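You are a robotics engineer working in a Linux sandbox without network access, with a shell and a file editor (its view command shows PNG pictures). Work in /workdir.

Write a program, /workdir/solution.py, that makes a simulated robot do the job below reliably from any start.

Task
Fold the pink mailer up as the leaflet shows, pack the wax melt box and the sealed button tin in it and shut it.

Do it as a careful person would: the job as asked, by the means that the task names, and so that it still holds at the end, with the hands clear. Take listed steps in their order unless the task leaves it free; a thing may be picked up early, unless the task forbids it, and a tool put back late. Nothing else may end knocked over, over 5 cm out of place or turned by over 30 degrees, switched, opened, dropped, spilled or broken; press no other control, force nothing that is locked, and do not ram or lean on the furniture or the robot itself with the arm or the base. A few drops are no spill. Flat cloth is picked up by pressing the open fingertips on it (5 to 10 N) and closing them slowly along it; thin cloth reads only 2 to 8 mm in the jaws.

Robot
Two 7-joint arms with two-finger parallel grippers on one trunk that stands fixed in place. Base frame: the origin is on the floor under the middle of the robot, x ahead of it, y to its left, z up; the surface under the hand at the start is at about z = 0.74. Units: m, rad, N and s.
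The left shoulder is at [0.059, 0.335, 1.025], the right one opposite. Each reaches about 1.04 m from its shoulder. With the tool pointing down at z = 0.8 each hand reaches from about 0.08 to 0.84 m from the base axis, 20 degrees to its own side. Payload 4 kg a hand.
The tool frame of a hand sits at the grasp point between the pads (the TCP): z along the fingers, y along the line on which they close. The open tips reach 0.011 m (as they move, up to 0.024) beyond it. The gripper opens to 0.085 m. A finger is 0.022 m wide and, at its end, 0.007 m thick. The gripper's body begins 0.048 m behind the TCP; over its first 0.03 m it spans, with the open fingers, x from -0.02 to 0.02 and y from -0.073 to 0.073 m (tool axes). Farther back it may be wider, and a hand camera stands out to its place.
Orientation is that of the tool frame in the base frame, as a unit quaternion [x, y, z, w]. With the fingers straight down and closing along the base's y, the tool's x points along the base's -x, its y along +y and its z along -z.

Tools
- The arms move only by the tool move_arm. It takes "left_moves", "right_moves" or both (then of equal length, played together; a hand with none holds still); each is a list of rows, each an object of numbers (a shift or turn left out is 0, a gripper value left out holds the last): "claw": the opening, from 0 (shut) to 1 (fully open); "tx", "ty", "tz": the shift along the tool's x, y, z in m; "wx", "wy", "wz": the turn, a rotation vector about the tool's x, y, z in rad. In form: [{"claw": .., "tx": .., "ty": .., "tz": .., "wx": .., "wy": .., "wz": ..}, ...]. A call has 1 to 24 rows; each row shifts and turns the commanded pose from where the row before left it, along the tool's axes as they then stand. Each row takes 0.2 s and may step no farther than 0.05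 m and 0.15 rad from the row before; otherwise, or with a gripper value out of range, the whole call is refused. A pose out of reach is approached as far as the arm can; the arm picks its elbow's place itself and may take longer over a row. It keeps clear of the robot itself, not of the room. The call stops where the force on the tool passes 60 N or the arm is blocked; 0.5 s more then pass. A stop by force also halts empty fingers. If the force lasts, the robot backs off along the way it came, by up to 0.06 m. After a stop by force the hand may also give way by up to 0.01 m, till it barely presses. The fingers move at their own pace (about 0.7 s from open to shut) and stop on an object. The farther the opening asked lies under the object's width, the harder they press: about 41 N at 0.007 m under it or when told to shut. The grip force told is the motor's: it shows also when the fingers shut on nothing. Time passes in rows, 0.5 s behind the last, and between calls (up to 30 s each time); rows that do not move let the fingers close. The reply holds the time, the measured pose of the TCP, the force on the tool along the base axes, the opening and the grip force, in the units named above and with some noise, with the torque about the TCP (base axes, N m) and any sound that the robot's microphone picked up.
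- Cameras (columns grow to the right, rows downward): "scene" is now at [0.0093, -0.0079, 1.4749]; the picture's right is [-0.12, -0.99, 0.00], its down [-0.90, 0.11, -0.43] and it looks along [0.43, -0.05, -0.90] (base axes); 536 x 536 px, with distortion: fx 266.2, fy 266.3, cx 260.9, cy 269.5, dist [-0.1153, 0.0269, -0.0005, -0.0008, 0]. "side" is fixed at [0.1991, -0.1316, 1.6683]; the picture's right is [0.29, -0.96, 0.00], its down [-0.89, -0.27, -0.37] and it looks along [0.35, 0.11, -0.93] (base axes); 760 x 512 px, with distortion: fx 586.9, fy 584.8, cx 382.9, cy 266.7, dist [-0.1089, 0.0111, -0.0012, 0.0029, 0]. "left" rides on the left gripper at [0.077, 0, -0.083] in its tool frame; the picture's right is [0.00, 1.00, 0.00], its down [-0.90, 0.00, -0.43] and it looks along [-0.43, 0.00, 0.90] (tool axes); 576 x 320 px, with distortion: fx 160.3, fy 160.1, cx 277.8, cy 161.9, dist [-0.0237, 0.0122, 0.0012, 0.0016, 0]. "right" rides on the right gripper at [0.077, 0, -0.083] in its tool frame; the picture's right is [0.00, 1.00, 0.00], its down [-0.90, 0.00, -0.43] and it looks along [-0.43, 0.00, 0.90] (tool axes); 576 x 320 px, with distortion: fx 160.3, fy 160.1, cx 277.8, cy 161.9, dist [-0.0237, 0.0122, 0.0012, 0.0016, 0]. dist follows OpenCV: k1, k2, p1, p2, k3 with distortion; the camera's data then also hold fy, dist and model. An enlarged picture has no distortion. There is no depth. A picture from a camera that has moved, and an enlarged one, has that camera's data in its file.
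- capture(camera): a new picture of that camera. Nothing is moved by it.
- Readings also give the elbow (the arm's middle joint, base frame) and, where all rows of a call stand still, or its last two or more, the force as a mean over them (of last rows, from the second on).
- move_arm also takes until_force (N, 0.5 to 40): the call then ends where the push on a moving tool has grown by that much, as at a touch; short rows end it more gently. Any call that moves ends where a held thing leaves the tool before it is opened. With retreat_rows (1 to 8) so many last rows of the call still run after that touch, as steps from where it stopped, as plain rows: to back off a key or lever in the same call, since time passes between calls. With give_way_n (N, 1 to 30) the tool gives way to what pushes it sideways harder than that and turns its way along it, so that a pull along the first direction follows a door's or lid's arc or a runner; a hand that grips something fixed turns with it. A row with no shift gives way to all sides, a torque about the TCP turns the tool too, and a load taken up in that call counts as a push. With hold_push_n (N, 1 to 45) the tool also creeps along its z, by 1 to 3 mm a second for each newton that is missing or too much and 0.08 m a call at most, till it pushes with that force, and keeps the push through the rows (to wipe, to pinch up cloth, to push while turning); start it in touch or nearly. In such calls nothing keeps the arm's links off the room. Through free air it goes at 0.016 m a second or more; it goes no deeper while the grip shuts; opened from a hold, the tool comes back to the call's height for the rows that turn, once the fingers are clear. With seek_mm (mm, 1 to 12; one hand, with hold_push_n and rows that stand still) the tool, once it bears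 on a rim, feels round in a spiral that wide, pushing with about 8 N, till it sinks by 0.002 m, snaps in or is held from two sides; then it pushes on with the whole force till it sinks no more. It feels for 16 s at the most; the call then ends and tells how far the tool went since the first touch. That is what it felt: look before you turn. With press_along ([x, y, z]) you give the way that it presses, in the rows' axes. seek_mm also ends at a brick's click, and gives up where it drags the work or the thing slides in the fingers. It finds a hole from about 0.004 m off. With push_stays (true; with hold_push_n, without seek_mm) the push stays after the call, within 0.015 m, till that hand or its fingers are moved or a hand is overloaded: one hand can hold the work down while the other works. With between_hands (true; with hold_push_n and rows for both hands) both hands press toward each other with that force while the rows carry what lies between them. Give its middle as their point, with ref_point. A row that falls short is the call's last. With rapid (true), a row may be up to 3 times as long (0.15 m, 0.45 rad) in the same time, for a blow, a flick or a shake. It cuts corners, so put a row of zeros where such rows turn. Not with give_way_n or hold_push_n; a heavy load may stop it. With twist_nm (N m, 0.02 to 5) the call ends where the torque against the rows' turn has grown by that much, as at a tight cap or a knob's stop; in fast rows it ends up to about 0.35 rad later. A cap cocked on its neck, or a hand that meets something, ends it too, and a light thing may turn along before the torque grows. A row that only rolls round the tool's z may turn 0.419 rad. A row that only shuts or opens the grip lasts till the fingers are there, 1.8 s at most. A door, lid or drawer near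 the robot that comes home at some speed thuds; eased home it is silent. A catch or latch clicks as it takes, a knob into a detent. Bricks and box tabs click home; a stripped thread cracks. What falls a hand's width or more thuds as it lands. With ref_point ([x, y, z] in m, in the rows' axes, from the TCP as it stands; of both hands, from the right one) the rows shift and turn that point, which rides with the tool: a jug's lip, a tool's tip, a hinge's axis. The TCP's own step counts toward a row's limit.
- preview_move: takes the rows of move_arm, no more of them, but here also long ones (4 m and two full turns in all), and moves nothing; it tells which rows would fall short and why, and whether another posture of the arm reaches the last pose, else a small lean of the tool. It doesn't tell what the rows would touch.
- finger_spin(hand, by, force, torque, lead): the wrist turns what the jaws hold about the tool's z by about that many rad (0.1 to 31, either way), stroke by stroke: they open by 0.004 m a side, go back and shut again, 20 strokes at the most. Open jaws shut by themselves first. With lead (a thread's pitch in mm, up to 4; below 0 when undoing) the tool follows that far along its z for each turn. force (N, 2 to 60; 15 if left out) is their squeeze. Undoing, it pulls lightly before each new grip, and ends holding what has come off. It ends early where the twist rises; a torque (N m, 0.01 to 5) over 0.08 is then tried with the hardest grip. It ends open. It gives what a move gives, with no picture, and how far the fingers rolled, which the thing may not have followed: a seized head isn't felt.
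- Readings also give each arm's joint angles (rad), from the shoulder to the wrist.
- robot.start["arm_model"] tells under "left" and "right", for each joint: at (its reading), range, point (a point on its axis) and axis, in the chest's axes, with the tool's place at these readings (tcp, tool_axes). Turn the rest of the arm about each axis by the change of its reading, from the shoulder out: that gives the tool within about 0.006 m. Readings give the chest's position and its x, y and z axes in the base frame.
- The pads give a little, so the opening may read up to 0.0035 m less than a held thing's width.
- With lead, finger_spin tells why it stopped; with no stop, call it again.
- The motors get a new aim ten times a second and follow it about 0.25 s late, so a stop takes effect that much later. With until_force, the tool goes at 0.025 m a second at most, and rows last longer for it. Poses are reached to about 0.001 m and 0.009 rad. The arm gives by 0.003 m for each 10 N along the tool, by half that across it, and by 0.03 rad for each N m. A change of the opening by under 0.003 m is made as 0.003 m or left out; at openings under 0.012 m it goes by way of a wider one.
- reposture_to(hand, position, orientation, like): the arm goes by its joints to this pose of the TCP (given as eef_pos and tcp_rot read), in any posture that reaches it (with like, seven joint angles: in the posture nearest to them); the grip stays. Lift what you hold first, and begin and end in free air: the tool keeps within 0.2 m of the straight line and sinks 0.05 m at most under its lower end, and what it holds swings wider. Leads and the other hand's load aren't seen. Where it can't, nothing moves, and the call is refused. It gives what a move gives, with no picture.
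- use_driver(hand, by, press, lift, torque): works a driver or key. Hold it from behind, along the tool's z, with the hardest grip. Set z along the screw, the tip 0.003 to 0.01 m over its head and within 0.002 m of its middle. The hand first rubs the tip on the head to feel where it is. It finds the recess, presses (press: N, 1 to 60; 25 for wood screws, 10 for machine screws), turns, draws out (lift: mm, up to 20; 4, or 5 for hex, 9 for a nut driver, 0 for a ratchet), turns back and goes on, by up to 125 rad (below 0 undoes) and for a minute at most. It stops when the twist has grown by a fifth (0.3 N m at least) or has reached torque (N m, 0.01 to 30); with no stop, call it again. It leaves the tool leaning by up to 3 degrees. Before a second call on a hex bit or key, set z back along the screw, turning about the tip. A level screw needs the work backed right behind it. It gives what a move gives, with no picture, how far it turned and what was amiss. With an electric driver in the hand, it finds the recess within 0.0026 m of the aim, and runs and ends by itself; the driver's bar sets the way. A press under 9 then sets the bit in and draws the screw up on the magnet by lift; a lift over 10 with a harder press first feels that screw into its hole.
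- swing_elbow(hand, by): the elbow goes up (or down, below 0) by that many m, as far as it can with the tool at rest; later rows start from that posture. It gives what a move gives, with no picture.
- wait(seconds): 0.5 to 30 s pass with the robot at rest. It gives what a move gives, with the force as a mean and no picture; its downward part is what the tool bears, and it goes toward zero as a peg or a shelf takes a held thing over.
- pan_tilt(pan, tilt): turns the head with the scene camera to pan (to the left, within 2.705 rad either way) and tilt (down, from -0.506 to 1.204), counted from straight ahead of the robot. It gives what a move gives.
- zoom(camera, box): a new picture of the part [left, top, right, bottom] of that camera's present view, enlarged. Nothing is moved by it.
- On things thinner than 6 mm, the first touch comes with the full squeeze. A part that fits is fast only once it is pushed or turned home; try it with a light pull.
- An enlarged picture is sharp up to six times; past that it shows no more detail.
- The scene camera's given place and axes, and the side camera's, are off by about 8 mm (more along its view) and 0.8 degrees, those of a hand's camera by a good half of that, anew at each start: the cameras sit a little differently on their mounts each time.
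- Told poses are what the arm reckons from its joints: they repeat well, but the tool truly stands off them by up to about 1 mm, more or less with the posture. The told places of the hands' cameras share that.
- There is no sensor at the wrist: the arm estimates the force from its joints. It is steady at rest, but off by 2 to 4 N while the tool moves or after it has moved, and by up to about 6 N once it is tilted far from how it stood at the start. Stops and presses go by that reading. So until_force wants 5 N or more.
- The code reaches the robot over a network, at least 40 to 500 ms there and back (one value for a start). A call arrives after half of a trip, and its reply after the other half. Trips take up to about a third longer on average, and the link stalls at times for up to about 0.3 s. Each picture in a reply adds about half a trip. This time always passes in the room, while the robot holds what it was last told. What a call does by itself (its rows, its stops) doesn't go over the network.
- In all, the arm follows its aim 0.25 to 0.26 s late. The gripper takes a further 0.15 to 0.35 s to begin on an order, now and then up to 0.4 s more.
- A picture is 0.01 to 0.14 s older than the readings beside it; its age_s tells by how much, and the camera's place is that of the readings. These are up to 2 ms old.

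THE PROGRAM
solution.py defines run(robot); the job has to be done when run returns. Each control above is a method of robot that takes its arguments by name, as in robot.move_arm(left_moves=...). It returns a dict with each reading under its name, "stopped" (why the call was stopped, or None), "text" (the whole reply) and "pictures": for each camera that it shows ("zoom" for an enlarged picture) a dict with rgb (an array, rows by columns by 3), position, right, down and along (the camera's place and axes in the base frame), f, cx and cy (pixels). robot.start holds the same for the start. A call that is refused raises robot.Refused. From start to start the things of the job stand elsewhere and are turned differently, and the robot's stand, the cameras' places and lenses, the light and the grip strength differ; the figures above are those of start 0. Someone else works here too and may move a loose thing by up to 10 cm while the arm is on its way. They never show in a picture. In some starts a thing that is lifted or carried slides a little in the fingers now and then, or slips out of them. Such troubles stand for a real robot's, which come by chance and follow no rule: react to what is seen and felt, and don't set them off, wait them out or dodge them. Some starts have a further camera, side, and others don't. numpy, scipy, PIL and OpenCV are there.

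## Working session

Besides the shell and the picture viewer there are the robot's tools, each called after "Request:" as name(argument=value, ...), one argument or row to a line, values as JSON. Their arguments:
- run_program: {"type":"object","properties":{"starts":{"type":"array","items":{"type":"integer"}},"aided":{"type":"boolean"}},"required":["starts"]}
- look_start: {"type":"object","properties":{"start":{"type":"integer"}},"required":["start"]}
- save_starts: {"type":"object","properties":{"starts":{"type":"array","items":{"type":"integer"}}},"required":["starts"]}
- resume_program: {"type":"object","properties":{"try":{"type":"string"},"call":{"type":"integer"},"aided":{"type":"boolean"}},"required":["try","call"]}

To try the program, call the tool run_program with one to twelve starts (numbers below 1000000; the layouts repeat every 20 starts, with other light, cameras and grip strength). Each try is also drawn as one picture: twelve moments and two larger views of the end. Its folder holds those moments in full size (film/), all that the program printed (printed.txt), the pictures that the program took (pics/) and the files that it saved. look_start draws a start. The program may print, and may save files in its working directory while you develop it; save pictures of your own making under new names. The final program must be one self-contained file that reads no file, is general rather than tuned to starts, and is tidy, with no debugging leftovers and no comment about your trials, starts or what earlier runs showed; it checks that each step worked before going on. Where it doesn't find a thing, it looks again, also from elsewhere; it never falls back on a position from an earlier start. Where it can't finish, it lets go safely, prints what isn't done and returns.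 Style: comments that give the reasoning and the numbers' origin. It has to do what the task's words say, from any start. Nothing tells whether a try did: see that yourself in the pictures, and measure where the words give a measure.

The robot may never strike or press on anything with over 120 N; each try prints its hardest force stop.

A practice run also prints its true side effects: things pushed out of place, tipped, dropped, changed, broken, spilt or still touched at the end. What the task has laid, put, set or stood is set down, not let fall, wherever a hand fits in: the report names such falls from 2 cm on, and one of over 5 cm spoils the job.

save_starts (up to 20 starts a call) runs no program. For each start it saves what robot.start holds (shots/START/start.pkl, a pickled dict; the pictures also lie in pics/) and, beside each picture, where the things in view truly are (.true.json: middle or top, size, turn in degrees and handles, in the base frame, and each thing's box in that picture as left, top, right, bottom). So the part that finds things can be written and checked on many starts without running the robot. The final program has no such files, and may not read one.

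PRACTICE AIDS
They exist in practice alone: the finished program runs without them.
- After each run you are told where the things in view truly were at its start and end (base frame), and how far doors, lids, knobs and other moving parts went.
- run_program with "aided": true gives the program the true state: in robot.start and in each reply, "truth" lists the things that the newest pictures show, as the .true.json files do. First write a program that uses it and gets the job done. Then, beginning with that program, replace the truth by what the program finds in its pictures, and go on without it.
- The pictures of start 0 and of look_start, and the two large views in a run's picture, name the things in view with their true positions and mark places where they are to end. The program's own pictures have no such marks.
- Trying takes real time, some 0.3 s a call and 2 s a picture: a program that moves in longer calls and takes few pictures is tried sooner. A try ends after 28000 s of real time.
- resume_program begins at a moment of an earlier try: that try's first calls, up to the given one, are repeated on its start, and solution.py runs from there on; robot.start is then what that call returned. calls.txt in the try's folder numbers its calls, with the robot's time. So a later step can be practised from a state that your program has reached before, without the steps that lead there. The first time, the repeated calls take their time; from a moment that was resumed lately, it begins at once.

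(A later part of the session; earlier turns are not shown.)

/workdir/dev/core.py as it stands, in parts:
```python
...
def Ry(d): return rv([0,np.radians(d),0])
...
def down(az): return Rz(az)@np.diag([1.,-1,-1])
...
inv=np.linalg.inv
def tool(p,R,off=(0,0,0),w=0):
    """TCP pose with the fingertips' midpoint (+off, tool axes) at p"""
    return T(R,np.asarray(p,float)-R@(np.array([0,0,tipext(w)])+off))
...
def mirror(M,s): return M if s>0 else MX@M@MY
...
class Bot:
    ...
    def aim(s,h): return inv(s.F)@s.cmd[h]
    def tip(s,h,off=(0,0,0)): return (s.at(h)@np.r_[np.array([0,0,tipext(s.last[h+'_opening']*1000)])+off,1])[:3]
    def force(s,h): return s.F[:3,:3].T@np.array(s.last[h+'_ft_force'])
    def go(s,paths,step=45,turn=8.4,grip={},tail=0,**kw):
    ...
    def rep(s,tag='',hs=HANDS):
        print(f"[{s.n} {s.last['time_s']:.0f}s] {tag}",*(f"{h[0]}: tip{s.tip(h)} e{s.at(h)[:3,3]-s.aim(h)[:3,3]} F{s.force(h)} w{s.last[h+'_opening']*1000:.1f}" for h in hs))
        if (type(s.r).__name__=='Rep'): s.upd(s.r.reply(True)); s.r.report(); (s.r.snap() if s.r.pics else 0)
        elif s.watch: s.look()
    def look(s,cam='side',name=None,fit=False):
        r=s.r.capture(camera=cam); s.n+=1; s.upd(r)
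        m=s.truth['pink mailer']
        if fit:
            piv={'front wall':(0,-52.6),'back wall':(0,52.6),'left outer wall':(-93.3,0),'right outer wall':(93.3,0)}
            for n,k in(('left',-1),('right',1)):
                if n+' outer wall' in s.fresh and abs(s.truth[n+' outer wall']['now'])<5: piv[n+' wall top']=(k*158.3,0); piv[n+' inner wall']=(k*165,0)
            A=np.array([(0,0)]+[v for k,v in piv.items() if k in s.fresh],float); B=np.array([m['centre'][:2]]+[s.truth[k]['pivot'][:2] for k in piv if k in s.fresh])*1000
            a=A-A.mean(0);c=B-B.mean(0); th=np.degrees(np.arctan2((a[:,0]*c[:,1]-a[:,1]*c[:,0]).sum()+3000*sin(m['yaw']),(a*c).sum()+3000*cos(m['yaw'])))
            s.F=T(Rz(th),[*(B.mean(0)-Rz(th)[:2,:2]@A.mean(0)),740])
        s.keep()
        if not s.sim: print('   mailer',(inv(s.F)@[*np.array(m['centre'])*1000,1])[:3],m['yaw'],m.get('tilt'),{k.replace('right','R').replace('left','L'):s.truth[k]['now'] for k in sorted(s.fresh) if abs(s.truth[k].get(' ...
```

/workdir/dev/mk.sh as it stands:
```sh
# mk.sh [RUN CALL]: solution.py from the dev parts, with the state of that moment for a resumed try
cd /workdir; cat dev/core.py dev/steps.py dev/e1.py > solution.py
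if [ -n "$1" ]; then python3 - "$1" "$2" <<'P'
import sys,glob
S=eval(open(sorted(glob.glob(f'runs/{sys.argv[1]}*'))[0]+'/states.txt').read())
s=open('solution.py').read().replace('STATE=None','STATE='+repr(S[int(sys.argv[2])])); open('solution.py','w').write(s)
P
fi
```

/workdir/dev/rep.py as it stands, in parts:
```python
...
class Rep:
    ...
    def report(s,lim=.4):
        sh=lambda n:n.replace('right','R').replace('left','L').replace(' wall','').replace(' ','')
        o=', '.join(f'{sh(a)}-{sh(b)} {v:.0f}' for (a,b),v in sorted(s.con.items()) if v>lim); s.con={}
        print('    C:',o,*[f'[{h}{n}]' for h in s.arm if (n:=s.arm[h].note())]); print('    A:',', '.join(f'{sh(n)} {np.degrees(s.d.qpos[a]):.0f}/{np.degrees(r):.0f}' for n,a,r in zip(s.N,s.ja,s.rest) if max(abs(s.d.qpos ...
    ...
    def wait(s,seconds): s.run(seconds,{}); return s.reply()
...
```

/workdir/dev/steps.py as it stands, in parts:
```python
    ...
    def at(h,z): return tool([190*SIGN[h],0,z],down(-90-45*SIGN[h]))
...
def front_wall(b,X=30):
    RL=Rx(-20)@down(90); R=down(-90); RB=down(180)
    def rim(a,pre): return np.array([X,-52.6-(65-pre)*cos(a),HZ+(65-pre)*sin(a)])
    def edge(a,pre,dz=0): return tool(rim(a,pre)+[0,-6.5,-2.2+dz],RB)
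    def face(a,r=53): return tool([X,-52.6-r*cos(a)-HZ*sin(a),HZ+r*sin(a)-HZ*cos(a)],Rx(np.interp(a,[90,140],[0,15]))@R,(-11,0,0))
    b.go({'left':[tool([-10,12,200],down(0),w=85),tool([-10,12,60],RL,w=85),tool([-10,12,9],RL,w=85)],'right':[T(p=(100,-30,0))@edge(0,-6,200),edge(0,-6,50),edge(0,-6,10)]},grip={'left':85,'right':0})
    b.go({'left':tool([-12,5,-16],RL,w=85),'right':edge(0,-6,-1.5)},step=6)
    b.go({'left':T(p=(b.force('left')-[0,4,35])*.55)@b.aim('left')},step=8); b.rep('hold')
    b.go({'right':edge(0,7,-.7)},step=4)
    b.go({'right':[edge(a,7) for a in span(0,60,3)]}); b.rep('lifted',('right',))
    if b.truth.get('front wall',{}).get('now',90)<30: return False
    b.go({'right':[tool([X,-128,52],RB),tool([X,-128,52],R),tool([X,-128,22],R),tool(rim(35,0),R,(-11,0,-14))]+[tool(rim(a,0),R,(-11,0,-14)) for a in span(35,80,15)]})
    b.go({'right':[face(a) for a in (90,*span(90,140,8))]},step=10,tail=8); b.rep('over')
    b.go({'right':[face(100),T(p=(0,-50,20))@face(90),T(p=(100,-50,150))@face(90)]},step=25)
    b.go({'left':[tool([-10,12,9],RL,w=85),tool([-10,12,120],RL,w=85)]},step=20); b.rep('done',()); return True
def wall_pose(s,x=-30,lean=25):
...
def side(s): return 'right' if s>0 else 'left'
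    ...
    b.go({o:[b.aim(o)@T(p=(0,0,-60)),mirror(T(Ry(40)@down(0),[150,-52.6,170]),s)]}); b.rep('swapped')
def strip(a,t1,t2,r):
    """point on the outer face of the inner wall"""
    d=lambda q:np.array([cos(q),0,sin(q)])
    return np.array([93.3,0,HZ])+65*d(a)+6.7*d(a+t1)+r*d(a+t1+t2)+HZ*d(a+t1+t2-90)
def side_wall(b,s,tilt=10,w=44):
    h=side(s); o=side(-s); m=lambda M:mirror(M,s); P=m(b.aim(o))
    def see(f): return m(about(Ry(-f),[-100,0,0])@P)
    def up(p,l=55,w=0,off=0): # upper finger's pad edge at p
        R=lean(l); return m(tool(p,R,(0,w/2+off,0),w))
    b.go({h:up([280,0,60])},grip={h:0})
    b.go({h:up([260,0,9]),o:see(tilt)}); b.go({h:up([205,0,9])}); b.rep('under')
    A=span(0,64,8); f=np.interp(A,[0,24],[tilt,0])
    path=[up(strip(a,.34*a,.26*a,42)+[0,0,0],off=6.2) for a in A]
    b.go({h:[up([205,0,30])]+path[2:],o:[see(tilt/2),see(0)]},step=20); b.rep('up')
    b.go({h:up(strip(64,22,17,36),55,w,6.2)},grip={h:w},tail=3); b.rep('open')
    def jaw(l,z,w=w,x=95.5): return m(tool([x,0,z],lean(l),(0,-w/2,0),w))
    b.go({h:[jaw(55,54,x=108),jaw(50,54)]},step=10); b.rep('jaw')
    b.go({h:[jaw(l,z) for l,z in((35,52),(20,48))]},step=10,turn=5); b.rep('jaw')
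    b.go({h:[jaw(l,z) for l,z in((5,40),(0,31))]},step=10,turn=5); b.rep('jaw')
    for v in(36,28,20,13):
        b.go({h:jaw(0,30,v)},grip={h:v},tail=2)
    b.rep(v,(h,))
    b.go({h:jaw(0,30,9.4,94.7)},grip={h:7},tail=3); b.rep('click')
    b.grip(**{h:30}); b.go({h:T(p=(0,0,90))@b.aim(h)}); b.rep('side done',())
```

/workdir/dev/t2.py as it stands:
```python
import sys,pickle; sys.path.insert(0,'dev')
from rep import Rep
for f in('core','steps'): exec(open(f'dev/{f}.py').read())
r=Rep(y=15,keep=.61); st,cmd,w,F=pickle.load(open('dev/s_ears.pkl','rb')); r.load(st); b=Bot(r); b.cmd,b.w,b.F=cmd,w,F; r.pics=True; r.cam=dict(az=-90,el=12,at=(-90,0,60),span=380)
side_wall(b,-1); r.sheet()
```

Request:
resume_program(
  try="028_start0",
  call=40,
  aided=true,
)

```text
start 0: the program ran to its end; ended at 240 s after 83 calls; force stops 0; side effects: order box front is still touched; picture: runs/029_start0/film.png
truly, at the start (base frame, m): pink mailer middle [0.445, -0.039, 0.741], turned -104.0 degrees; wax melt box middle [0.638, 0.145, 0.748], turned -112.0 degrees; pink mailer inside top [0.449, -0.04, 0.743], turned -104.0 degrees; sealed button tin middle [0.599, -0.323, 0.748], turned -141.0 degrees; pink mailer right back ear middle [0.5, -0.168, 0.741], turned to 0.0 degrees (shut 90.0, open 0.0); pink mailer right inner wall middle [0.399, -0.231, 0.741], turned to 0.0 degrees (shut 90.0, open 0.0); pink mailer right wall top middle [0.407, -0.196, 0.741], turned to 0.0 degrees (shut 90.0, open 0.0); pink mailer right outer wall middle [0.416, -0.161, 0.741], turned to -0.0 degrees (shut 90.0, open 0.0); pink mailer right lid wing middle [0.584, -0.181, 0.741], turned to 0.0 degrees (shut 90.0, open 0.0); pink mailer right front ear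 middle [0.338, -0.129, 0.741], turned to -0.0 degrees (shut 90.0, open 0.0); pink mailer back wall middle [0.528, -0.059, 0.741], turned to -0.0 degrees (shut 90.0, open 0.0); pink mailer left inner wall middle [0.492, 0.153, 0.741], turned to 0.0 degrees (shut 90.0, open 0.0); pink mailer left wall top middle [0.484, 0.118, 0.741], turned to 0.0 degrees (shut 90.0, open 0.0); pink mailer left front ear middle [0.391, 0.091, 0.741], turned to -0.0 degrees (shut 90.0, open 0.0); pink mailer lid middle [0.609, -0.079, 0.741], turned to -0.0 degrees (shut 90.0, open 0.0); pink mailer left outer wall middle [0.475, 0.084, 0.741], turned to -0.0 degrees (shut 90.0, open 0.0)
truly, at the end (base frame, m): pink mailer middle [0.438, -0.012, 0.742], turned -91.0 degrees; wax melt box middle [0.639, 0.171, 0.748], turned -113.0 degrees; pink mailer inside top [0.442, -0.012, 0.743], turned -91.0 degrees; sealed button tin middle [0.599, -0.323, 0.748], turned -141.0 degrees; pink mailer front wall middle [0.386, -0.01, 0.774], turned to 89.8 degrees (shut 90.0, open 0.0); pink mailer left front ear middle [0.411, 0.081, 0.773], turned to 85.9 degrees (shut 90.0, open 0.0); pink mailer right wall top middle [0.436, -0.102, 0.808], turned to 74.0 degrees (shut 90.0, open 0.0); pink mailer left inner wall middle [0.441, 0.097, 0.813], turned to 60.5 degrees (shut 90.0, open 0.0); pink mailer right lid wing middle [0.525, -0.119, 0.848], turned to 0.5 degrees (shut 90.0, open 0.0); pink mailer left outer wall middle [0.441, 0.103, 0.766], turned to 48.6 degrees (shut 90.0, open 0.0); pink mailer left back ear middle [0.474, 0.079, 0.775], turned to 85.8 degrees (shut 90.0, open 0.0); pink mailer right inner wall middle [0.436, -0.098, 0.777], turned to 105.1 degrees (shut 90.0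, open 0.0); pink mailer right outer wall middle [0.436, -0.105, 0.775], turned to 89.8 degrees (shut 90.0, open 0.0); pink mailer back wall middle [0.495, -0.013, 0.774], turned to 83.2 degrees (shut 90.0, open 0.0); pink mailer right back ear middle [0.47, -0.102, 0.775], turned to 89.5 degrees (shut 90.0, open 0.0); pink mailer right front ear middle [0.407, -0.101, 0.773], turned to 89.5 degrees (shut 90.0, open 0.0)
truly, parts that move: pink mailer right back ear turns from 90 (shut) to 0 (open) degrees: 0 at the start, -58.1 to 160.2 on the way, 89.5 at the end; pink mailer right inner wall turns from 90 (shut) to 0 (open) degrees: 0 at the start, 0 to 110.3 on the way, 105.1 at the end; pink mailer right wall top turns from 90 (shut) to 0 (open) degrees: 0 at the start, -0.1 to 89.3 on the way, 74 at the end; pink mailer right outer wall turns from 90 (shut) to 0 (open) degrees: -0 at the start, -0 to 90.4 on the way, 89.8 at the end; pink mailer right lid wing turns from 90 (shut) to 0 (open) degrees: 0 at the start, 0 to 5.3 on the way, 0.5 at the end; pink mailer right front ear turns from 90 (shut) to 0 (open) degrees: -0 at the start, -4.2 to 147.9 on the way, 89.5 at the end; pink mailer back wall turns from 90 (shut) to 0 (open) degrees: -0 at the start, -0.5 to 156.1 on the way, 83.2 at the end; pink mailer left inner wall turns from 90 (shut) to 0 (open) degrees: 0 at the start, 0 to 110.6 on the way, 60.5 at the end
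. ] -91.0 0 {'back wall': 81.6, 'front wall': 89.8, 'L back ear': 85.8, 'L front ear': 85.9, 'L inner wall': 60.6, 'L outer wall': 48.7, 'R back ear': 86.0, 'R front ear': 88.2, 'R inner wall': 4.1, 'R outer wall': 74.1, 'R wall top': 4.7}
[108 222s] jaw l: tip[-22.2 -52.3  29.6] e[-1.8  0.7 -0.3] F[-5.3 -0.   5.4] w2.9 r: tip[84.   0.2 72. ] e[2.7 0.1 0.9] F[3.1 3.1 3.4] w44.9
   mailer [-1.1  0.5  2. ] -91.0 0 {'back wall': 81.5, 'front wall': 89.8, 'L back ear': 85.8, 'L front ear': 86.0, 'L inner wall': 60.6, 'L outer wall': 48.7, 'R back ear': 90.4, 'R front ear': 90.1, 'R inner wall': 11.4, 'R outer wall': 90.4, 'R wall top': 35.8}
[110 224s] jaw l: tip[-20.7 -52.3  29.7] e[-0.3  0.6 -0.2] F[1.2 2.3 0.1] w2.9 r: tip[76.4  0.1 57.7] e[1.7 0.1 2. ] F[0.3 0.4 4.5] w44.9
   mailer [-0.1  0.5  2. ] -91.0 0 {'back wall': 81.8, 'front wall': 89.7, 'L back ear': 85.8, 'L front ear': 85.8, 'L inner wall': 60.6, 'L outer wall': 48.6, 'R back ear': 89.9, 'R front ear': 89.8, 'R inner wall': 17.1, 'R outer wall': 90.3, 'R wall top': 77.9}
[112 227s] jaw l: tip[-20.9 -52.7  29.6] e[-0.5  0.2 -0.3] F[ 1.7  0.4 -3.4] w2.9 r: tip[75.1  0.3 32.1] e[1.7 0.4 1. ] F[-2.1  1.4  2.6] w44.5
   mailer [-0.1 -0.5  1. ] -92.0 0 {'back wall': 82.6, 'front wall': 89.8, 'L back ear': 85.8, 'L front ear': 85.9, 'L inner wall': 60.5, 'L outer wall': 48.6, 'R back ear': 89.6, 'R front ear': 89.6, 'R inner wall': 51.9, 'R outer wall': 90.1, 'R wall top': 84.3}
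[117 233s] 13 r: tip[88.8 -0.4 31.5] e[ 0.1 -0.3  1.4] F[-5.3  1.7 -0.3] w17.2
   mailer [ 1.9 -0.4  2. ] -92.0 0 {'back wall': 83.2, 'front wall': 89.8, 'L back ear': 85.8, 'L front ear': 85.9, 'L inner wall': 60.5, 'L outer wall': 48.6, 'R back ear': 89.3, 'R front ear': 89.4, 'R inner wall': 88.9, 'R outer wall': 89.1, 'R wall top': 79.9}
[119 235s] click l: tip[-20.6 -52.5  29.5] e[-0.2  0.6 -0.4] F[2.  1.4 0.3] w2.9 r: tip[90.6 -0.3 30.8] e[ 0.7 -0.2  0.8] F[-4.   1.7  0.2] w9.2
   mailer [-0.1 -0.5  2. ] -92.0 0 {'back wall': 83.2, 'front wall': 89.9, 'L back ear': 85.8, 'L front ear': 86.0, 'L inner wall': 60.5, 'L outer wall': 48.6, 'R back ear': 89.5, 'R front ear': 89.5, 'R inner wall': 110.3, 'R outer wall': 90.0, 'R wall top': 69.7}
[122 239s] side done
   mailer [-0.1 -0.5  2. ] -91.0 0 {'back wall': 83.2, 'front wall': 89.8, 'L back ear': 85.8, 'L front ear': 85.9, 'L inner wall': 60.5, 'L outer wall': 48.6, 'R back ear': 89.5, 'R front ear': 89.5, 'R inner wall': 105.1, 'R outer wall': 89.8, 'R wall top': 74.0}
```

```bash
cd /workdir; cat > dev/p.sh <<'E'
# p.sh RUN : compact view of a try's prints
sed -e "s/'//g; s/ wall//g; s/  */ /g; s/\[ /[/g; s/ \]/]/g; s/: /:/g; s/ ear/E/g; s/^ mailer/  M/" /workdir/runs/$1*/printed.txt
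E
sh dev/p.sh 029 | head -42
```

```text
  M [0.3 0.1 2.] -92.0 0 {back:87.0, front:89.8, L backE:-31.1, lid:-25.6, R backE:-31.1}
[43 103s]E r:tip[57.8 33.5 15.2] e[0.8 -0.5 0.1] F[0.1 2.8 3.] w0.0
  M [-0.7 0.1 2.] -91.0 0 {back:79.1, front:89.8, L backE:-31.1, lid:-25.8, R backE:160.2}
[46 110s]E r:tip[62.4 -22.3 16.1] e[0.4 0.1 1.1] F[0.2 4.6 2.1] w0.0
  M [0.3 -0.9 2.] -92.0 0 {back:79.3, front:90.0, L backE:-31.1, R backE:86.2, R frontE:147.8}
[48 113s]Es
  M [-0.7 0.1 2.] -92.0 0 {back:79.5, front:89.9, L backE:-31.1, R backE:86.2, R frontE:79.0}
[55 129s] swapped l:tip[-136.5 -52.2 153.8] e[-0.1 0.4 0.1] F[1.3 1.5 -1.8] w49.7 r:tip[19.6 -52.3 31.3] e[-0.1 0.2 1.4] F[-2.3 2. 0.6] w2.9
  M [-0.7 0.1 2.] -91.0 0 {back:80.4, front:89.7, lid:-26.6, R backE:86.2, R frontE:79.0}
  M [0.4 0. 2.] -91.0 0 {back:80.5, front:89.8, lid:-26.6, R backE:86.2, R frontE:79.0}
[60 144s]E l:tip[-57.7 34.3 14.5] e[-0.7 0.3 -0.5] F[0.6 0.3 -1.7] w0.0
  M [0.4 0. 2.] -92.0 0 {back:78.2, front:89.6, L backE:160.7, lid:-26.7, R backE:86.2, R frontE:79.0}
[63 151s]E l:tip[-62.4 -22.3 15.1] e[-0.4 0.2 0.1] F[-2.2 0.8 -1.4] w0.0
  M [0.5 -1. 2.] -91.0 0 {back:78.4, front:89.9, L backE:86.0, L frontE:148.7, R backE:86.2, R frontE:79.0}
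[65 154s]Es
  M [0.4 0. 2.] -91.0 0 {back:78.5, front:89.8, L backE:85.9, L frontE:79.6, R backE:86.2, R frontE:79.0}
[69 158s] under l:tip[-208.1 2.4 12.6] e[-2.6 2.4 4.3] F[-6.3 0.5 8.8] w0.0 r:tip[26.6 -53.1 44.8] e[0.5 -0.4 1.4] F[-2.6 1.8 1.] w2.9
  M [2.4 0.1 19.] -92.0 10 {back:78.6, front:89.9, L frontE:79.5, R backE:86.1, R frontE:78.9, R outer:9.2}
[71 162s] up l:tip[-119.1 0.3 103.1] e[-0.9 0.3 0.4] F[-2.2 2.2 -2.4] w0.0 r:tip[20.8 -52.3 31.4] e[1.2 0.5 1.5] F[-0.6 2. 2.7] w2.9
  M [1.4 0. 2.] -92.0 0 {back:78.6, front:90.0, L backE:85.9, L frontE:88.2, L inner:5.1, L outer:73.5, L top:5.7, R backE:86.1, R frontE:78.9}
[73 164s] open l:tip[-132.6 0.3 78.4] e[-1. 0.3 -0.2] F[-1.6 1.2 -1.3] w43.9 r:tip[20.5 -52.3 31.3] e[0.9 0.5 1.4] F[-1.3 2.8 4.9] w2.9
  M [0.4 0. 2.] -92.0 0 {back:78.7, front:90.0, L backE:85.9, L frontE:88.3, L inner:3.9, L outer:74.2, L top:4.6, R backE:86.1, R frontE:78.9}
[75 167s] jaw l:tip[-83.3 0.5 71.4] e[-1.8 0.4 0.4] F[-3. 2.1 -0.7] w44.9 r:tip[21.6 -52.4 31.4] e[2. 0.4 1.5] F[0.3 2.4 2.] w2.9
  M [2.4 0.1 2.] -92.0 0 {back:78.6, front:90.0, L backE:90.3, L frontE:90.1, L inner:11.1, L outer:90.4, L top:36.8, lid:-26.8, R backE:86.1, R frontE:78.9}
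[77 170s] jaw l:tip[-75.4 0. 56.7] e[-0.6 -0. 1.] F[-1.6 3.2 3.] w44.9 r:tip[20.6 -52.6 31.2] e[1. 0.2 1.3] F[1.4 2.9 2.6] w2.9
  M [0.4 0. 2.] -92.0 0 {back:79.0, front:90.0, L backE:91.1, L frontE:90.0, L inner:44.7, L outer:90.4, L top:57.4, lid:-26.9, R backE:86.1, R frontE:78.9}
[79 172s] jaw l:tip[-74.3 0.2 30.8] e[-0.8 0.2 -0.3] F[-0.4 0.7 1.4] w44.5 r:tip[20. -52.7 31.2] e[0.4 0.1 1.3] F[-1.8 2.4 2.1] w2.9
  M [0.4 0. 2.] -91.0 0 {back:79.6, front:90.0, L backE:89.0, L frontE:89.3, L inner:62.9, L outer:88.0, L top:75.0, lid:-27.0, R backE:86.1, R frontE:78.9}
[84 178s] 13 l:tip[-89. 0.3 28.8] e[-0. 0.2 -1.2] F[4.8 1.1 1.1] w13.3
  M [-0.6 -0. 2.] -91.0 0 {back:79.9, front:89.9, L backE:89.6, L frontE:89.5, L inner:103.7, L outer:89.5, L top:70.6, lid:-27.0, R backE:86.1, R frontE:78.9}
[86 180s] click l:tip[-90.6 0.6 28.9] e[-0.6 0.6 -1.1] F[4.5 0.3 -0.7] w9.2 r:tip[19.6 -52.7 31.5] e[0.1 0.1 1.5] F[-4.2 1. 1.2] w3.2
  M [-0.6 -0. 2.] -91.0 0 {back:80.2, front:89.9, L backE:89.9, L frontE:89.5, L inner:110.6, L outer:90.0, L top:69.4, lid:-27.0, R backE:86.1, R frontE:78.9}
[89 183s] side done
  M [0.4 0. 2.] -92.0 0 {back:80.5, front:89.9, L backE:86.0, L frontE:86.1, L inner:60.9, L outer:49.9, L top:40.5, lid:-27.1, R backE:86.0, R frontE:78.9}
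[96 201s] swapped l:tip[-20.6 -52.2 29.8] e[-0.8 0.4 -0.1] F[0.2 -0.2 -1.1] w2.9 r:tip[136.8 -52.5 155.5] e[0.4 0. 1.6] F[-1.8 3.3 -0.4] w50.1
  M [0.4 0. 2.] -91.0 0 {back:81.4, front:89.7, L backE:85.9, L frontE:85.9, L inner:60.7, L outer:49.1, L top:40.4, lid:-27.2, R backE:86.0, R frontE:78.9}
  M [-0.1 -0.5 2.] -91.0 0 {back:81.4, front:89.6, L backE:85.9, L frontE:85.8, L inner:60.7, L outer:49.1, L top:40.4, lid:-27.2, R backE:86.0, R frontE:78.9}
[102 214s] under l:tip[-27.5 -52.4 42.5] e[-0.7 0.7 -0.8] F[-0.1 0.1 -0.9] w2.9 r:tip[206.7 -0.2 10.1] e[1.8 -0.3 1.1] F[0.3 3.7 2.5] w0.0
  M [-2.1 -0.5 18.] -92.0 10 {back:81.6, front:89.3, L backE:85.8, L frontE:85.5, L inner:60.6, L outer:48.7, L top:40.4, R backE:86.0, R frontE:78.9}
[104 217s] up l:tip[-21.3 -52.1 29.7] e[-0.9 0.8 -0.2] F[-0.1 -0.3 -0.5] w2.9 r:tip[119.7 -0.3 103.3] e[1.6 -0.3 0.6] F[0.7 3.4 0.6] w0.0
  M [-0.1 0.5 2.] -91.0 0 {back:81.6, front:89.8, L backE:85.8, L frontE:85.9, L inner:60.6, L outer:48.7, R backE:86.0, R frontE:88.1, R inner:5.6, R outer:73.0, R top:6.3}
[106 219s] open l:tip[-21.2 -52.3 29.6] e[-0.9 0.7 -0.3] F[-1. 1.2 0.] w2.9 r:tip[132.9 -0.5 79.6] e[1.2 -0.5 0.9] F[-0.4 3.2 1.3] w44.5
```

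```bash
cd /workdir; grep -c ">>" runs/029_start0/printed.txt; ls runs/029_start0/film | tr '\n' ' '; python3 - <<'E'
import cv2,glob
fs=sorted(glob.glob('/workdir/runs/029_start0/film/*.png'))
for f in fs[-2:]: print(f,cv2.imread(f).shape)
im=cv2.imread('/workdir/runs/029_start0/film.png'); print(im.shape); cv2.imwrite('/workdir/dev/v.png',im[int(im.shape[0]*.55):])
E
```

```text
0
00_0s.png 01_14s.png 02_38s.png 03_53s.png 04_84s.png 05_98s.png 06_122s.png 07_140s.png 08_164s.png 09_183s.png 10_219s.png 11_240s.png /workdir/runs/029_start0/film/10_219s.png (400, 640, 3)
/workdir/runs/029_start0/film/11_240s.png (400, 640, 3)
(1000, 1280, 3)
```

View /workdir/dev/v.png

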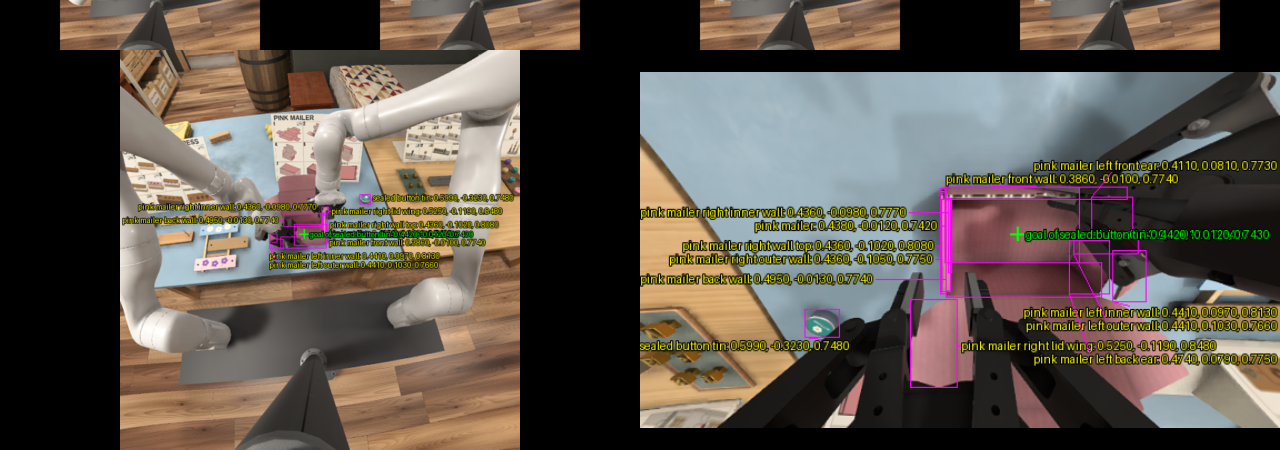

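```bash
cd /workdir; python3 - <<'E'
s=open('dev/steps.py').read()
s=s.replace("def strip(a","""def nudge(b,s):
    h=side(s)
    def P(x,y,z=36): return mirror(tool([x,y,z],Ry(75)@down(180)),s)
    b.go({h:[P(190,95,50),P(70,95)]},grip={h:0}); b.go({h:P(70,61)},step=10,tail=3); b.rep('nudge',(h,))
    b.go({h:[P(70,85),P(190,85,50)]}); b.rep('nudged',())
def strip(a""")
s=s.replace("b.rep('click')\n","b.rep('click')\n    b.go({h:jaw(0,22,9.4,94.7)},step=3); b.rep('down',(h,)); b.go({h:jaw(0,14,9.4,94.7)},step=3); b.rep('down',(h,)); b.go({h:jaw(0,26,9.4,94.7)},step=6)\n")
s=s.replace("b.go({h:up([205,0,9])}); b.rep('under')","b.go({h:up([205,0,9])})").replace("step=20); b.rep('up')","step=20)").replace("tail=3); b.rep('open')","tail=3)").replace("step=10); b.rep('jaw')","step=10)").replace("step=10,turn=5); b.rep('jaw')\n    b.go({h:[jaw(l,z) for l,z in((5","step=10,turn=5)\n    b.go({h:[jaw(l,z) for l,z in((5")
s=s.replace("up([260,0,9])","up([260,0,12])").replace("up([205,0,9])","up([205,0,12])").replace("def side_wall(b,s,tilt=10","def side_wall(b,s,tilt=11")
open('dev/steps.py','w').write(s)
E
sed -i 's/^side_wall(b,-1)/r.pics=False; nudge(b,-1); side_wall(b,-1); exit()/' dev/t2.py; python3 dev/t2.py | cut -c1-200 | grep -v "^    A"
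cat > dev/e1.py <<'E'
def run(robot):
    b=Bot(robot); b.look(fit=True); nudge(b,-1); b.wait(10); b.look(); side_wall(b,-1)
E
sh dev/mk.sh 029 66; cat dev/p.sh
```

```text
[2 59s] nudge l: tip[-70.   61.6  36.1] e[-0.   0.6  0.1] F[-0.1  1.1  0.2] w0.0
    C: L.afol-back 2, R.apad-front 42, R.bpad-front 43
[3 60s] nudged
    C: R.apad-front 40, R.bpad-front 41
[11 72s] jaw l: tip[-73.7  -0.1  32.1] e[-0.2 -0.1  1. ] F[-0.5 -0.2  1.9] w44.4 r: tip[ 19.9 -52.4  29.6] e[ 0.2  0.1 -0.4] F[ 0.4  0.2 -0.7] w2.6
    C: Lbackear-Louter 1, Lbackear-Ltop 1, Lfrontear-Louter 2, L.apad-Linner 2, L.apad-Louter 16, L.apad-Ltop 5, L.bfol-Linner 1, L.bpad-Linner 3, R.apad-front 44, R.bpad-front 44
[15 75s] 13 l: tip[-88.7  -0.   30.3] e[ 0.2 -0.   0.3] F[ 0.4 -0.   0.6] w13.7
    C: base-Linner 2, Lbackear-Linner 1, Lbackear-Louter 1, Lbackear-Ltop 2, Lfrontear-Linner 2, Lfrontear-Louter 1, L.apad-Louter 5, L.bpad-Linner 3, R.apad-front 42, R.bpad-front 43
[16 76s] click l: tip[-90.1   0.   30. ] e[-0.2  0.   0. ] F[-0.3  0.   0. ] w9.2 r: tip[ 19.8 -52.6  30.1] e[0.2 0.  0.2] F[0.3 0.  0.4] w2.6
    C: base-Linner 5, Lbackear-Louter 1, Lbackear-Ltop 2, Lfrontear-Linner 1, Lfrontear-Louter 0, L.apad-Louter 13, L.bpad-Linner 12, R.apad-front 41, R.bpad-front 42
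[17 77s] down l: tip[-90.1  -0.5  26. ] e[-0.2 -0.5  4. ] F[-0.4 -0.8  7.5] w9.2
    C: base-Linner 3, Lbackear-Louter 1, Lbackear-Ltop 3, Lfrontear-Louter 0, L.apad-Louter 14, L.bpad-Linner 14, R.apad-front 40, R.bpad-front 41
[18 78s] down l: tip[-90.1  -0.2  20.2] e[-0.1 -0.2  6.2] F[-0.2 -0.4 11.7] w9.2
    C: base-Linner 6, Lbackear-Louter 1, Lbackear-Ltop 4, Lfrontear-Louter 0, Lfrontear-Ltop 3, L.apad-Louter 13, L.bpad-Linner 17, R.apad-front 42, R.bpad-front 43
[21 80s] side done
    C: base-Linner 3, Lbackear-Linner 1, Lbackear-Louter 1, Lbackear-Ltop 3, Lfrontear-Linner 2, Lfrontear-Louter 1, Lfrontear-Ltop 0, L.apad-Louter 12, L.bpad-Linner 10, R.apad-front 42, R.bpad-front
# p.sh RUN : compact view of a try's prints
sed -e "s/'//g; s/ wall//g; s/  */ /g; s/\[ /[/g; s/ \]/]/g; s/: /:/g; s/ ear/E/g; s/^ mailer/  M/" /workdir/runs/$1*/printed.txt
```

```bash
cd /workdir; python3 - <<'E'
s=open('dev/core.py').read()
i=s.index("        if not s.sim: print('   mailer'")
s=s[:i]+'''        if not s.sim: print('  M',ns((inv(s.F)@[*np.array(m['centre'])*1000,1])[:3]),m['yaw'],m.get('tilt') or '',*[short(k)+'=%.0f'%s.truth[k]['now'] for k in sorted(s.fresh) if abs(s.truth[k].get('now',0))>1.5])
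def ns(v): return '('+','.join('%.1f'%x if abs(x)<9.95 else '%.0f'%x for x in v)+')'
def short(k): return k.replace('right ','R').replace('left ','L').replace('wall top','top').replace(' wall','').replace('front ear','fe').replace('back ear','be').replace('lid wing','wing').replace('tuck ','')
'''
s=s.replace('''f"{h[0]}: tip{s.tip(h)} e{s.at(h)[:3,3]-s.aim(h)[:3,3]} F{s.force(h)} w''','''f"{h[0]}:{ns(s.tip(h))} e{ns(s.at(h)[:3,3]-s.aim(h)[:3,3])} F{ns(s.force(h))} w''')
open('dev/core.py','w').write(s)
s=open('dev/rep.py').read()
s=s.replace(".replace(' wall','').replace(' ','')",".replace(' wall','').replace('front ear','fe').replace('back ear','be').replace('lid wing','wing').replace('tuck','').replace(' ','')")
s=s.replace("if v>lim); s.con={}","if v>lim and not(b=='front wall' and 'pad' in a and v>35)); s.con={}")
open('dev/rep.py','w').write(s)
s=open('dev/steps.py').read()
s=s.replace("up([260,0,12])","up([260,0,24])").replace("up([205,0,12])","up([198,0,24])").replace("def side_wall(b,s,tilt=11","def side_wall(b,s,tilt=14").replace("[up([205,0,30])]+path[2:]","[up([200,0,38])]+path[2:]")
open('dev/steps.py','w').write(s)
E
python3 dev/t2.py | cut -c1-200 | sed -n '7,9p;$p'; sh dev/mk.sh 029 66
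```

```text
[11 72s] jaw l:(-74,-0.1,32) e(-0.2,-0.1,1.0) F(-0.5,-0.1,1.9) w44.4 r:(20,-52,30) e(0.2,0.1,-0.4) F(0.4,0.3,-0.7) w2.5
    C: Lbe-Louter 1, Lbe-Ltop 1, Lfe-Louter 6, L.apad-Linner 2, L.apad-Louter 16, L.apad-Ltop 5, L.bfol-Linner 1, L.bpad-Linner 3
    A: front 89/75, back 85/86, lid -26/-25, Lfe 89/81, Lbe 89/74, Louter 88/48, Ltop 73/37, Linner 66/32, Rfe 81/81, Rbe 74/74 | base [430.2  -0.6 742.2] [-90.1  -0.1  -0.7]
    A: front 89/75, back 86/86, lid -26/-25, Lfe 89/81, Lbe 89/74, Louter 89/50, Ltop 87/52, Linner 91/56, Rfe 81/81, Rbe 74/74 | base [430.1  -0.1 742.5] [-90.   -0.   -1.2]
```

Request:
resume_program(
  try="029_start0",
  call=66,
  aided=true,
)

```text
start 0: the program ran to its end; ended at 212 s after 32 calls; force stops 0; side effects: order box front is still touched; picture: runs/030_start0/film.png
truly, at the start (base frame, m): pink mailer middle [0.445, -0.039, 0.741], turned -104.0 degrees; wax melt box middle [0.638, 0.145, 0.748], turned -112.0 degrees; pink mailer inside top [0.449, -0.04, 0.743], turned -104.0 degrees; sealed button tin middle [0.599, -0.323, 0.748], turned -141.0 degrees; pink mailer right back ear middle [0.5, -0.168, 0.741], turned to 0.0 degrees (shut 90.0, open 0.0); pink mailer right inner wall middle [0.399, -0.231, 0.741], turned to 0.0 degrees (shut 90.0, open 0.0); pink mailer right wall top middle [0.407, -0.196, 0.741], turned to 0.0 degrees (shut 90.0, open 0.0); pink mailer right outer wall middle [0.416, -0.161, 0.741], turned to -0.0 degrees (shut 90.0, open 0.0); pink mailer right lid wing middle [0.584, -0.181, 0.741], turned to 0.0 degrees (shut 90.0, open 0.0); pink mailer right front ear middle [0.338, -0.129, 0.741], turned to -0.0 degrees (shut 90.0, open 0.0); pink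 mailer back wall middle [0.528, -0.059, 0.741], turned to -0.0 degrees (shut 90.0, open 0.0); pink mailer left inner wall middle [0.492, 0.153, 0.741], turned to 0.0 degrees (shut 90.0, open 0.0); pink mailer left wall top middle [0.484, 0.118, 0.741], turned to 0.0 degrees (shut 90.0, open 0.0); pink mailer left front ear middle [0.391, 0.091, 0.741], turned to -0.0 degrees (shut 90.0, open 0.0); pink mailer lid middle [0.609, -0.079, 0.741], turned to -0.0 degrees (shut 90.0, open 0.0); pink mailer left outer wall middle [0.475, 0.084, 0.741], turned to -0.0 degrees (shut 90.0, open 0.0)
truly, at the end (base frame, m): pink mailer middle [0.438, -0.012, 0.742], turned -91.0 degrees; wax melt box middle [0.639, 0.171, 0.748], turned -113.0 degrees; pink mailer inside top [0.442, -0.012, 0.743], turned -91.0 degrees; sealed button tin middle [0.599, -0.323, 0.748], turned -141.0 degrees; pink mailer front wall middle [0.385, -0.011, 0.774], turned to 90.2 degrees (shut 90.0, open 0.0); pink mailer right front ear middle [0.406, -0.106, 0.773], turned to 78.8 degrees (shut 90.0, open 0.0); pink mailer left wall top middle [0.44, 0.078, 0.807], turned to 81.5 degrees (shut 90.0, open 0.0); pink mailer left lid wing middle [0.52, 0.092, 0.851], turned to 0.5 degrees (shut 90.0, open 0.0); pink mailer left inner wall middle [0.44, 0.074, 0.776], turned to 97.8 degrees (shut 90.0, open 0.0); pink mailer right back ear middle [0.466, -0.104, 0.773], turned to 86.0 degrees (shut 90.0, open 0.0); pink mailer left outer wall middle [0.44, 0.082, 0.774], turned to 89.6 degrees (shut 90.0, open 0.0); pink mailer left back ear middle [0.471, 0.077, 0.773], turned to 89.5 degrees (shut 90.0, open 0.0); pink mailer left front ear middle [0.411, 0.079, 0.772], turned to 89.5 degrees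 (shut 90.0, open 0.0); pink mailer back wall middle [0.491, -0.013, 0.774], turned to 87.9 degrees (shut 90.0, open 0.0); pink mailer right outer wall middle [0.435, -0.138, 0.742], turned to 0.4 degrees (shut 90.0, open 0.0); pink mailer lid middle [0.518, -0.014, 0.851], turned to -27.1 degrees (shut 90.0, open 0.0)
truly, parts that move: pink mailer right back ear turns from 90 (shut) to 0 (open) degrees: 0 at the start, -31.1 to 160.2 on the way, 86 at the end; pink mailer right inner wall turns from 90 (shut) to 0 (open) degrees: 0 at the start, 0 to 0 on the way, 0 at the end; pink mailer right wall top turns from 90 (shut) to 0 (open) degrees: 0 at the start, 0 to 1.2 on the way, 1.2 at the end; pink mailer right outer wall turns from 90 (shut) to 0 (open) degrees: -0 at the start, -0 to 12.6 on the way, 0.4 at the end; pink mailer right lid wing turns from 90 (shut) to 0 (open) degrees: 0 at the start, 0 to 0.6 on the way, 0.6 at the end; pink mailer right front ear turns from 90 (shut) to 0 (open) degrees: -0 at the start, -0.8 to 147.9 on the way, 78.8 at the end; pink mailer back wall turns from 90 (shut) to 0 (open) degrees: -0 at the start, -0 to 92.6 on the way, 87.9 at the end; pink mailer left inner wall turns from 90 (shut) to 0 (open) degrees: 0 at the start, 0 to 109.4 on the way, 97.8 at the end
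  M (0.4,0.1,2.0) -91.0  back=78 front=90 Lbe=86 Lfe=80 Rbe=86 Rfe=79
[69 163s] nudge l:(-72,63,36) e(-2.2,1.8,-0.5) F(-3.3,3.2,-1.4) w0.0
  M (-0.6,-1.9,2.0) -91.0  back=93 front=90 Lbe=86 Lfe=80 lid=-27 Rbe=86 Rfe=79
[71 165s] nudged
  M (0.4,0.1,2.0) -91.0  back=90 front=90 Lbe=86 Lfe=80 lid=-27 Rbe=86 Rfe=79
  M (0.4,0.1,2.0) -91.0  back=90 front=90 Lbe=86 Lfe=80 lid=-27 Rbe=86 Rfe=79
[82 194s] jaw l:(-74,0.5,32) e(-0.7,0.4,0.6) F(2.1,0.4,0.6) w44.5 r:(20,-52,31) e(0.5,0.3,1.2) F(-1.1,1.8,5.1) w3.2
  M (0.4,0.1,2.0) -91.0  back=86 front=90 Lbe=90 Lfe=90 Linner=37 Louter=90 Ltop=98 lid=-27 Rbe=86 Rfe=79
[87 200s] 13 l:(-87,0.5,30) e(1.5,0.6,0.2) F(5.9,-0.3,0.5) w19.6
  M (-1.6,0.1,2.0) -91.0  back=86 front=90 Lbe=89 Lfe=89 Linner=74 Louter=89 Ltop=90 lid=-27 Rbe=86 Rfe=79
[89 203s] click l:(-91,0.6,32) e(-0.6,0.6,1.7) F(2.5,-0.0,3.7) w9.2 r:(20,-53,31) e(0.1,0.1,1.2) F(-4.1,1.3,0.2) w3.2
  M (-0.6,0.1,2.0) -91.0  back=86 front=90 Lbe=90 Lfe=90 Linner=109 Louter=90 Ltop=71 lid=-27 Rbe=86 Rfe=79
  >> heard: click, click
[91 205s] down l:(-90,0.9,29) e(-0.4,0.8,6.9) F(-0.1,-1.1,16) w9.6
  M (-0.6,0.1,1.0) -91.0  back=87 front=90 Lbe=90 Lfe=90 Linner=99 Louter=90 Ltop=81 lid=-27 Rbe=86 Rfe=79
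[93 207s] down l:(-90,1.9,21) e(-0.3,1.7,7.0) F(0.7,-0.1,15) w9.6
  M (-0.6,0.1,2.0) -91.0  back=88 front=90 Lbe=90 Lfe=90 Linner=99 Louter=90 Ltop=81 lid=-27 Rbe=86 Rfe=79
[97 212s] side done
  M (0.4,0.1,2.0) -91.0  back=88 front=90 Lbe=90 Lfe=90 Linner=98 Louter=90 Ltop=82 lid=-27 Rbe=86 Rfe=79
```

```bash
cd /workdir; head -8 runs/030*/printed.txt
```

```text
  M (0.4,0.1,2.0) -91.0  back=78 front=90 Lbe=86 Lfe=80 Rbe=86 Rfe=79
[69 163s] nudge l:(-72,63,36) e(-2.2,1.8,-0.5) F(-3.3,3.2,-1.4) w0.0
  M (-0.6,-1.9,2.0) -91.0  back=93 front=90 Lbe=86 Lfe=80 lid=-27 Rbe=86 Rfe=79
[71 165s] nudged
  M (0.4,0.1,2.0) -91.0  back=90 front=90 Lbe=86 Lfe=80 lid=-27 Rbe=86 Rfe=79
  M (0.4,0.1,2.0) -91.0  back=90 front=90 Lbe=86 Lfe=80 lid=-27 Rbe=86 Rfe=79
[82 194s] jaw l:(-74,0.5,32) e(-0.7,0.4,0.6) F(2.1,0.4,0.6) w44.5 r:(20,-52,31) e(0.5,0.3,1.2) F(-1.1,1.8,5.1) w3.2
  M (0.4,0.1,2.0) -91.0  back=86 front=90 Lbe=90 Lfe=90 Linner=37 Louter=90 Ltop=98 lid=-27 Rbe=86 Rfe=79
```

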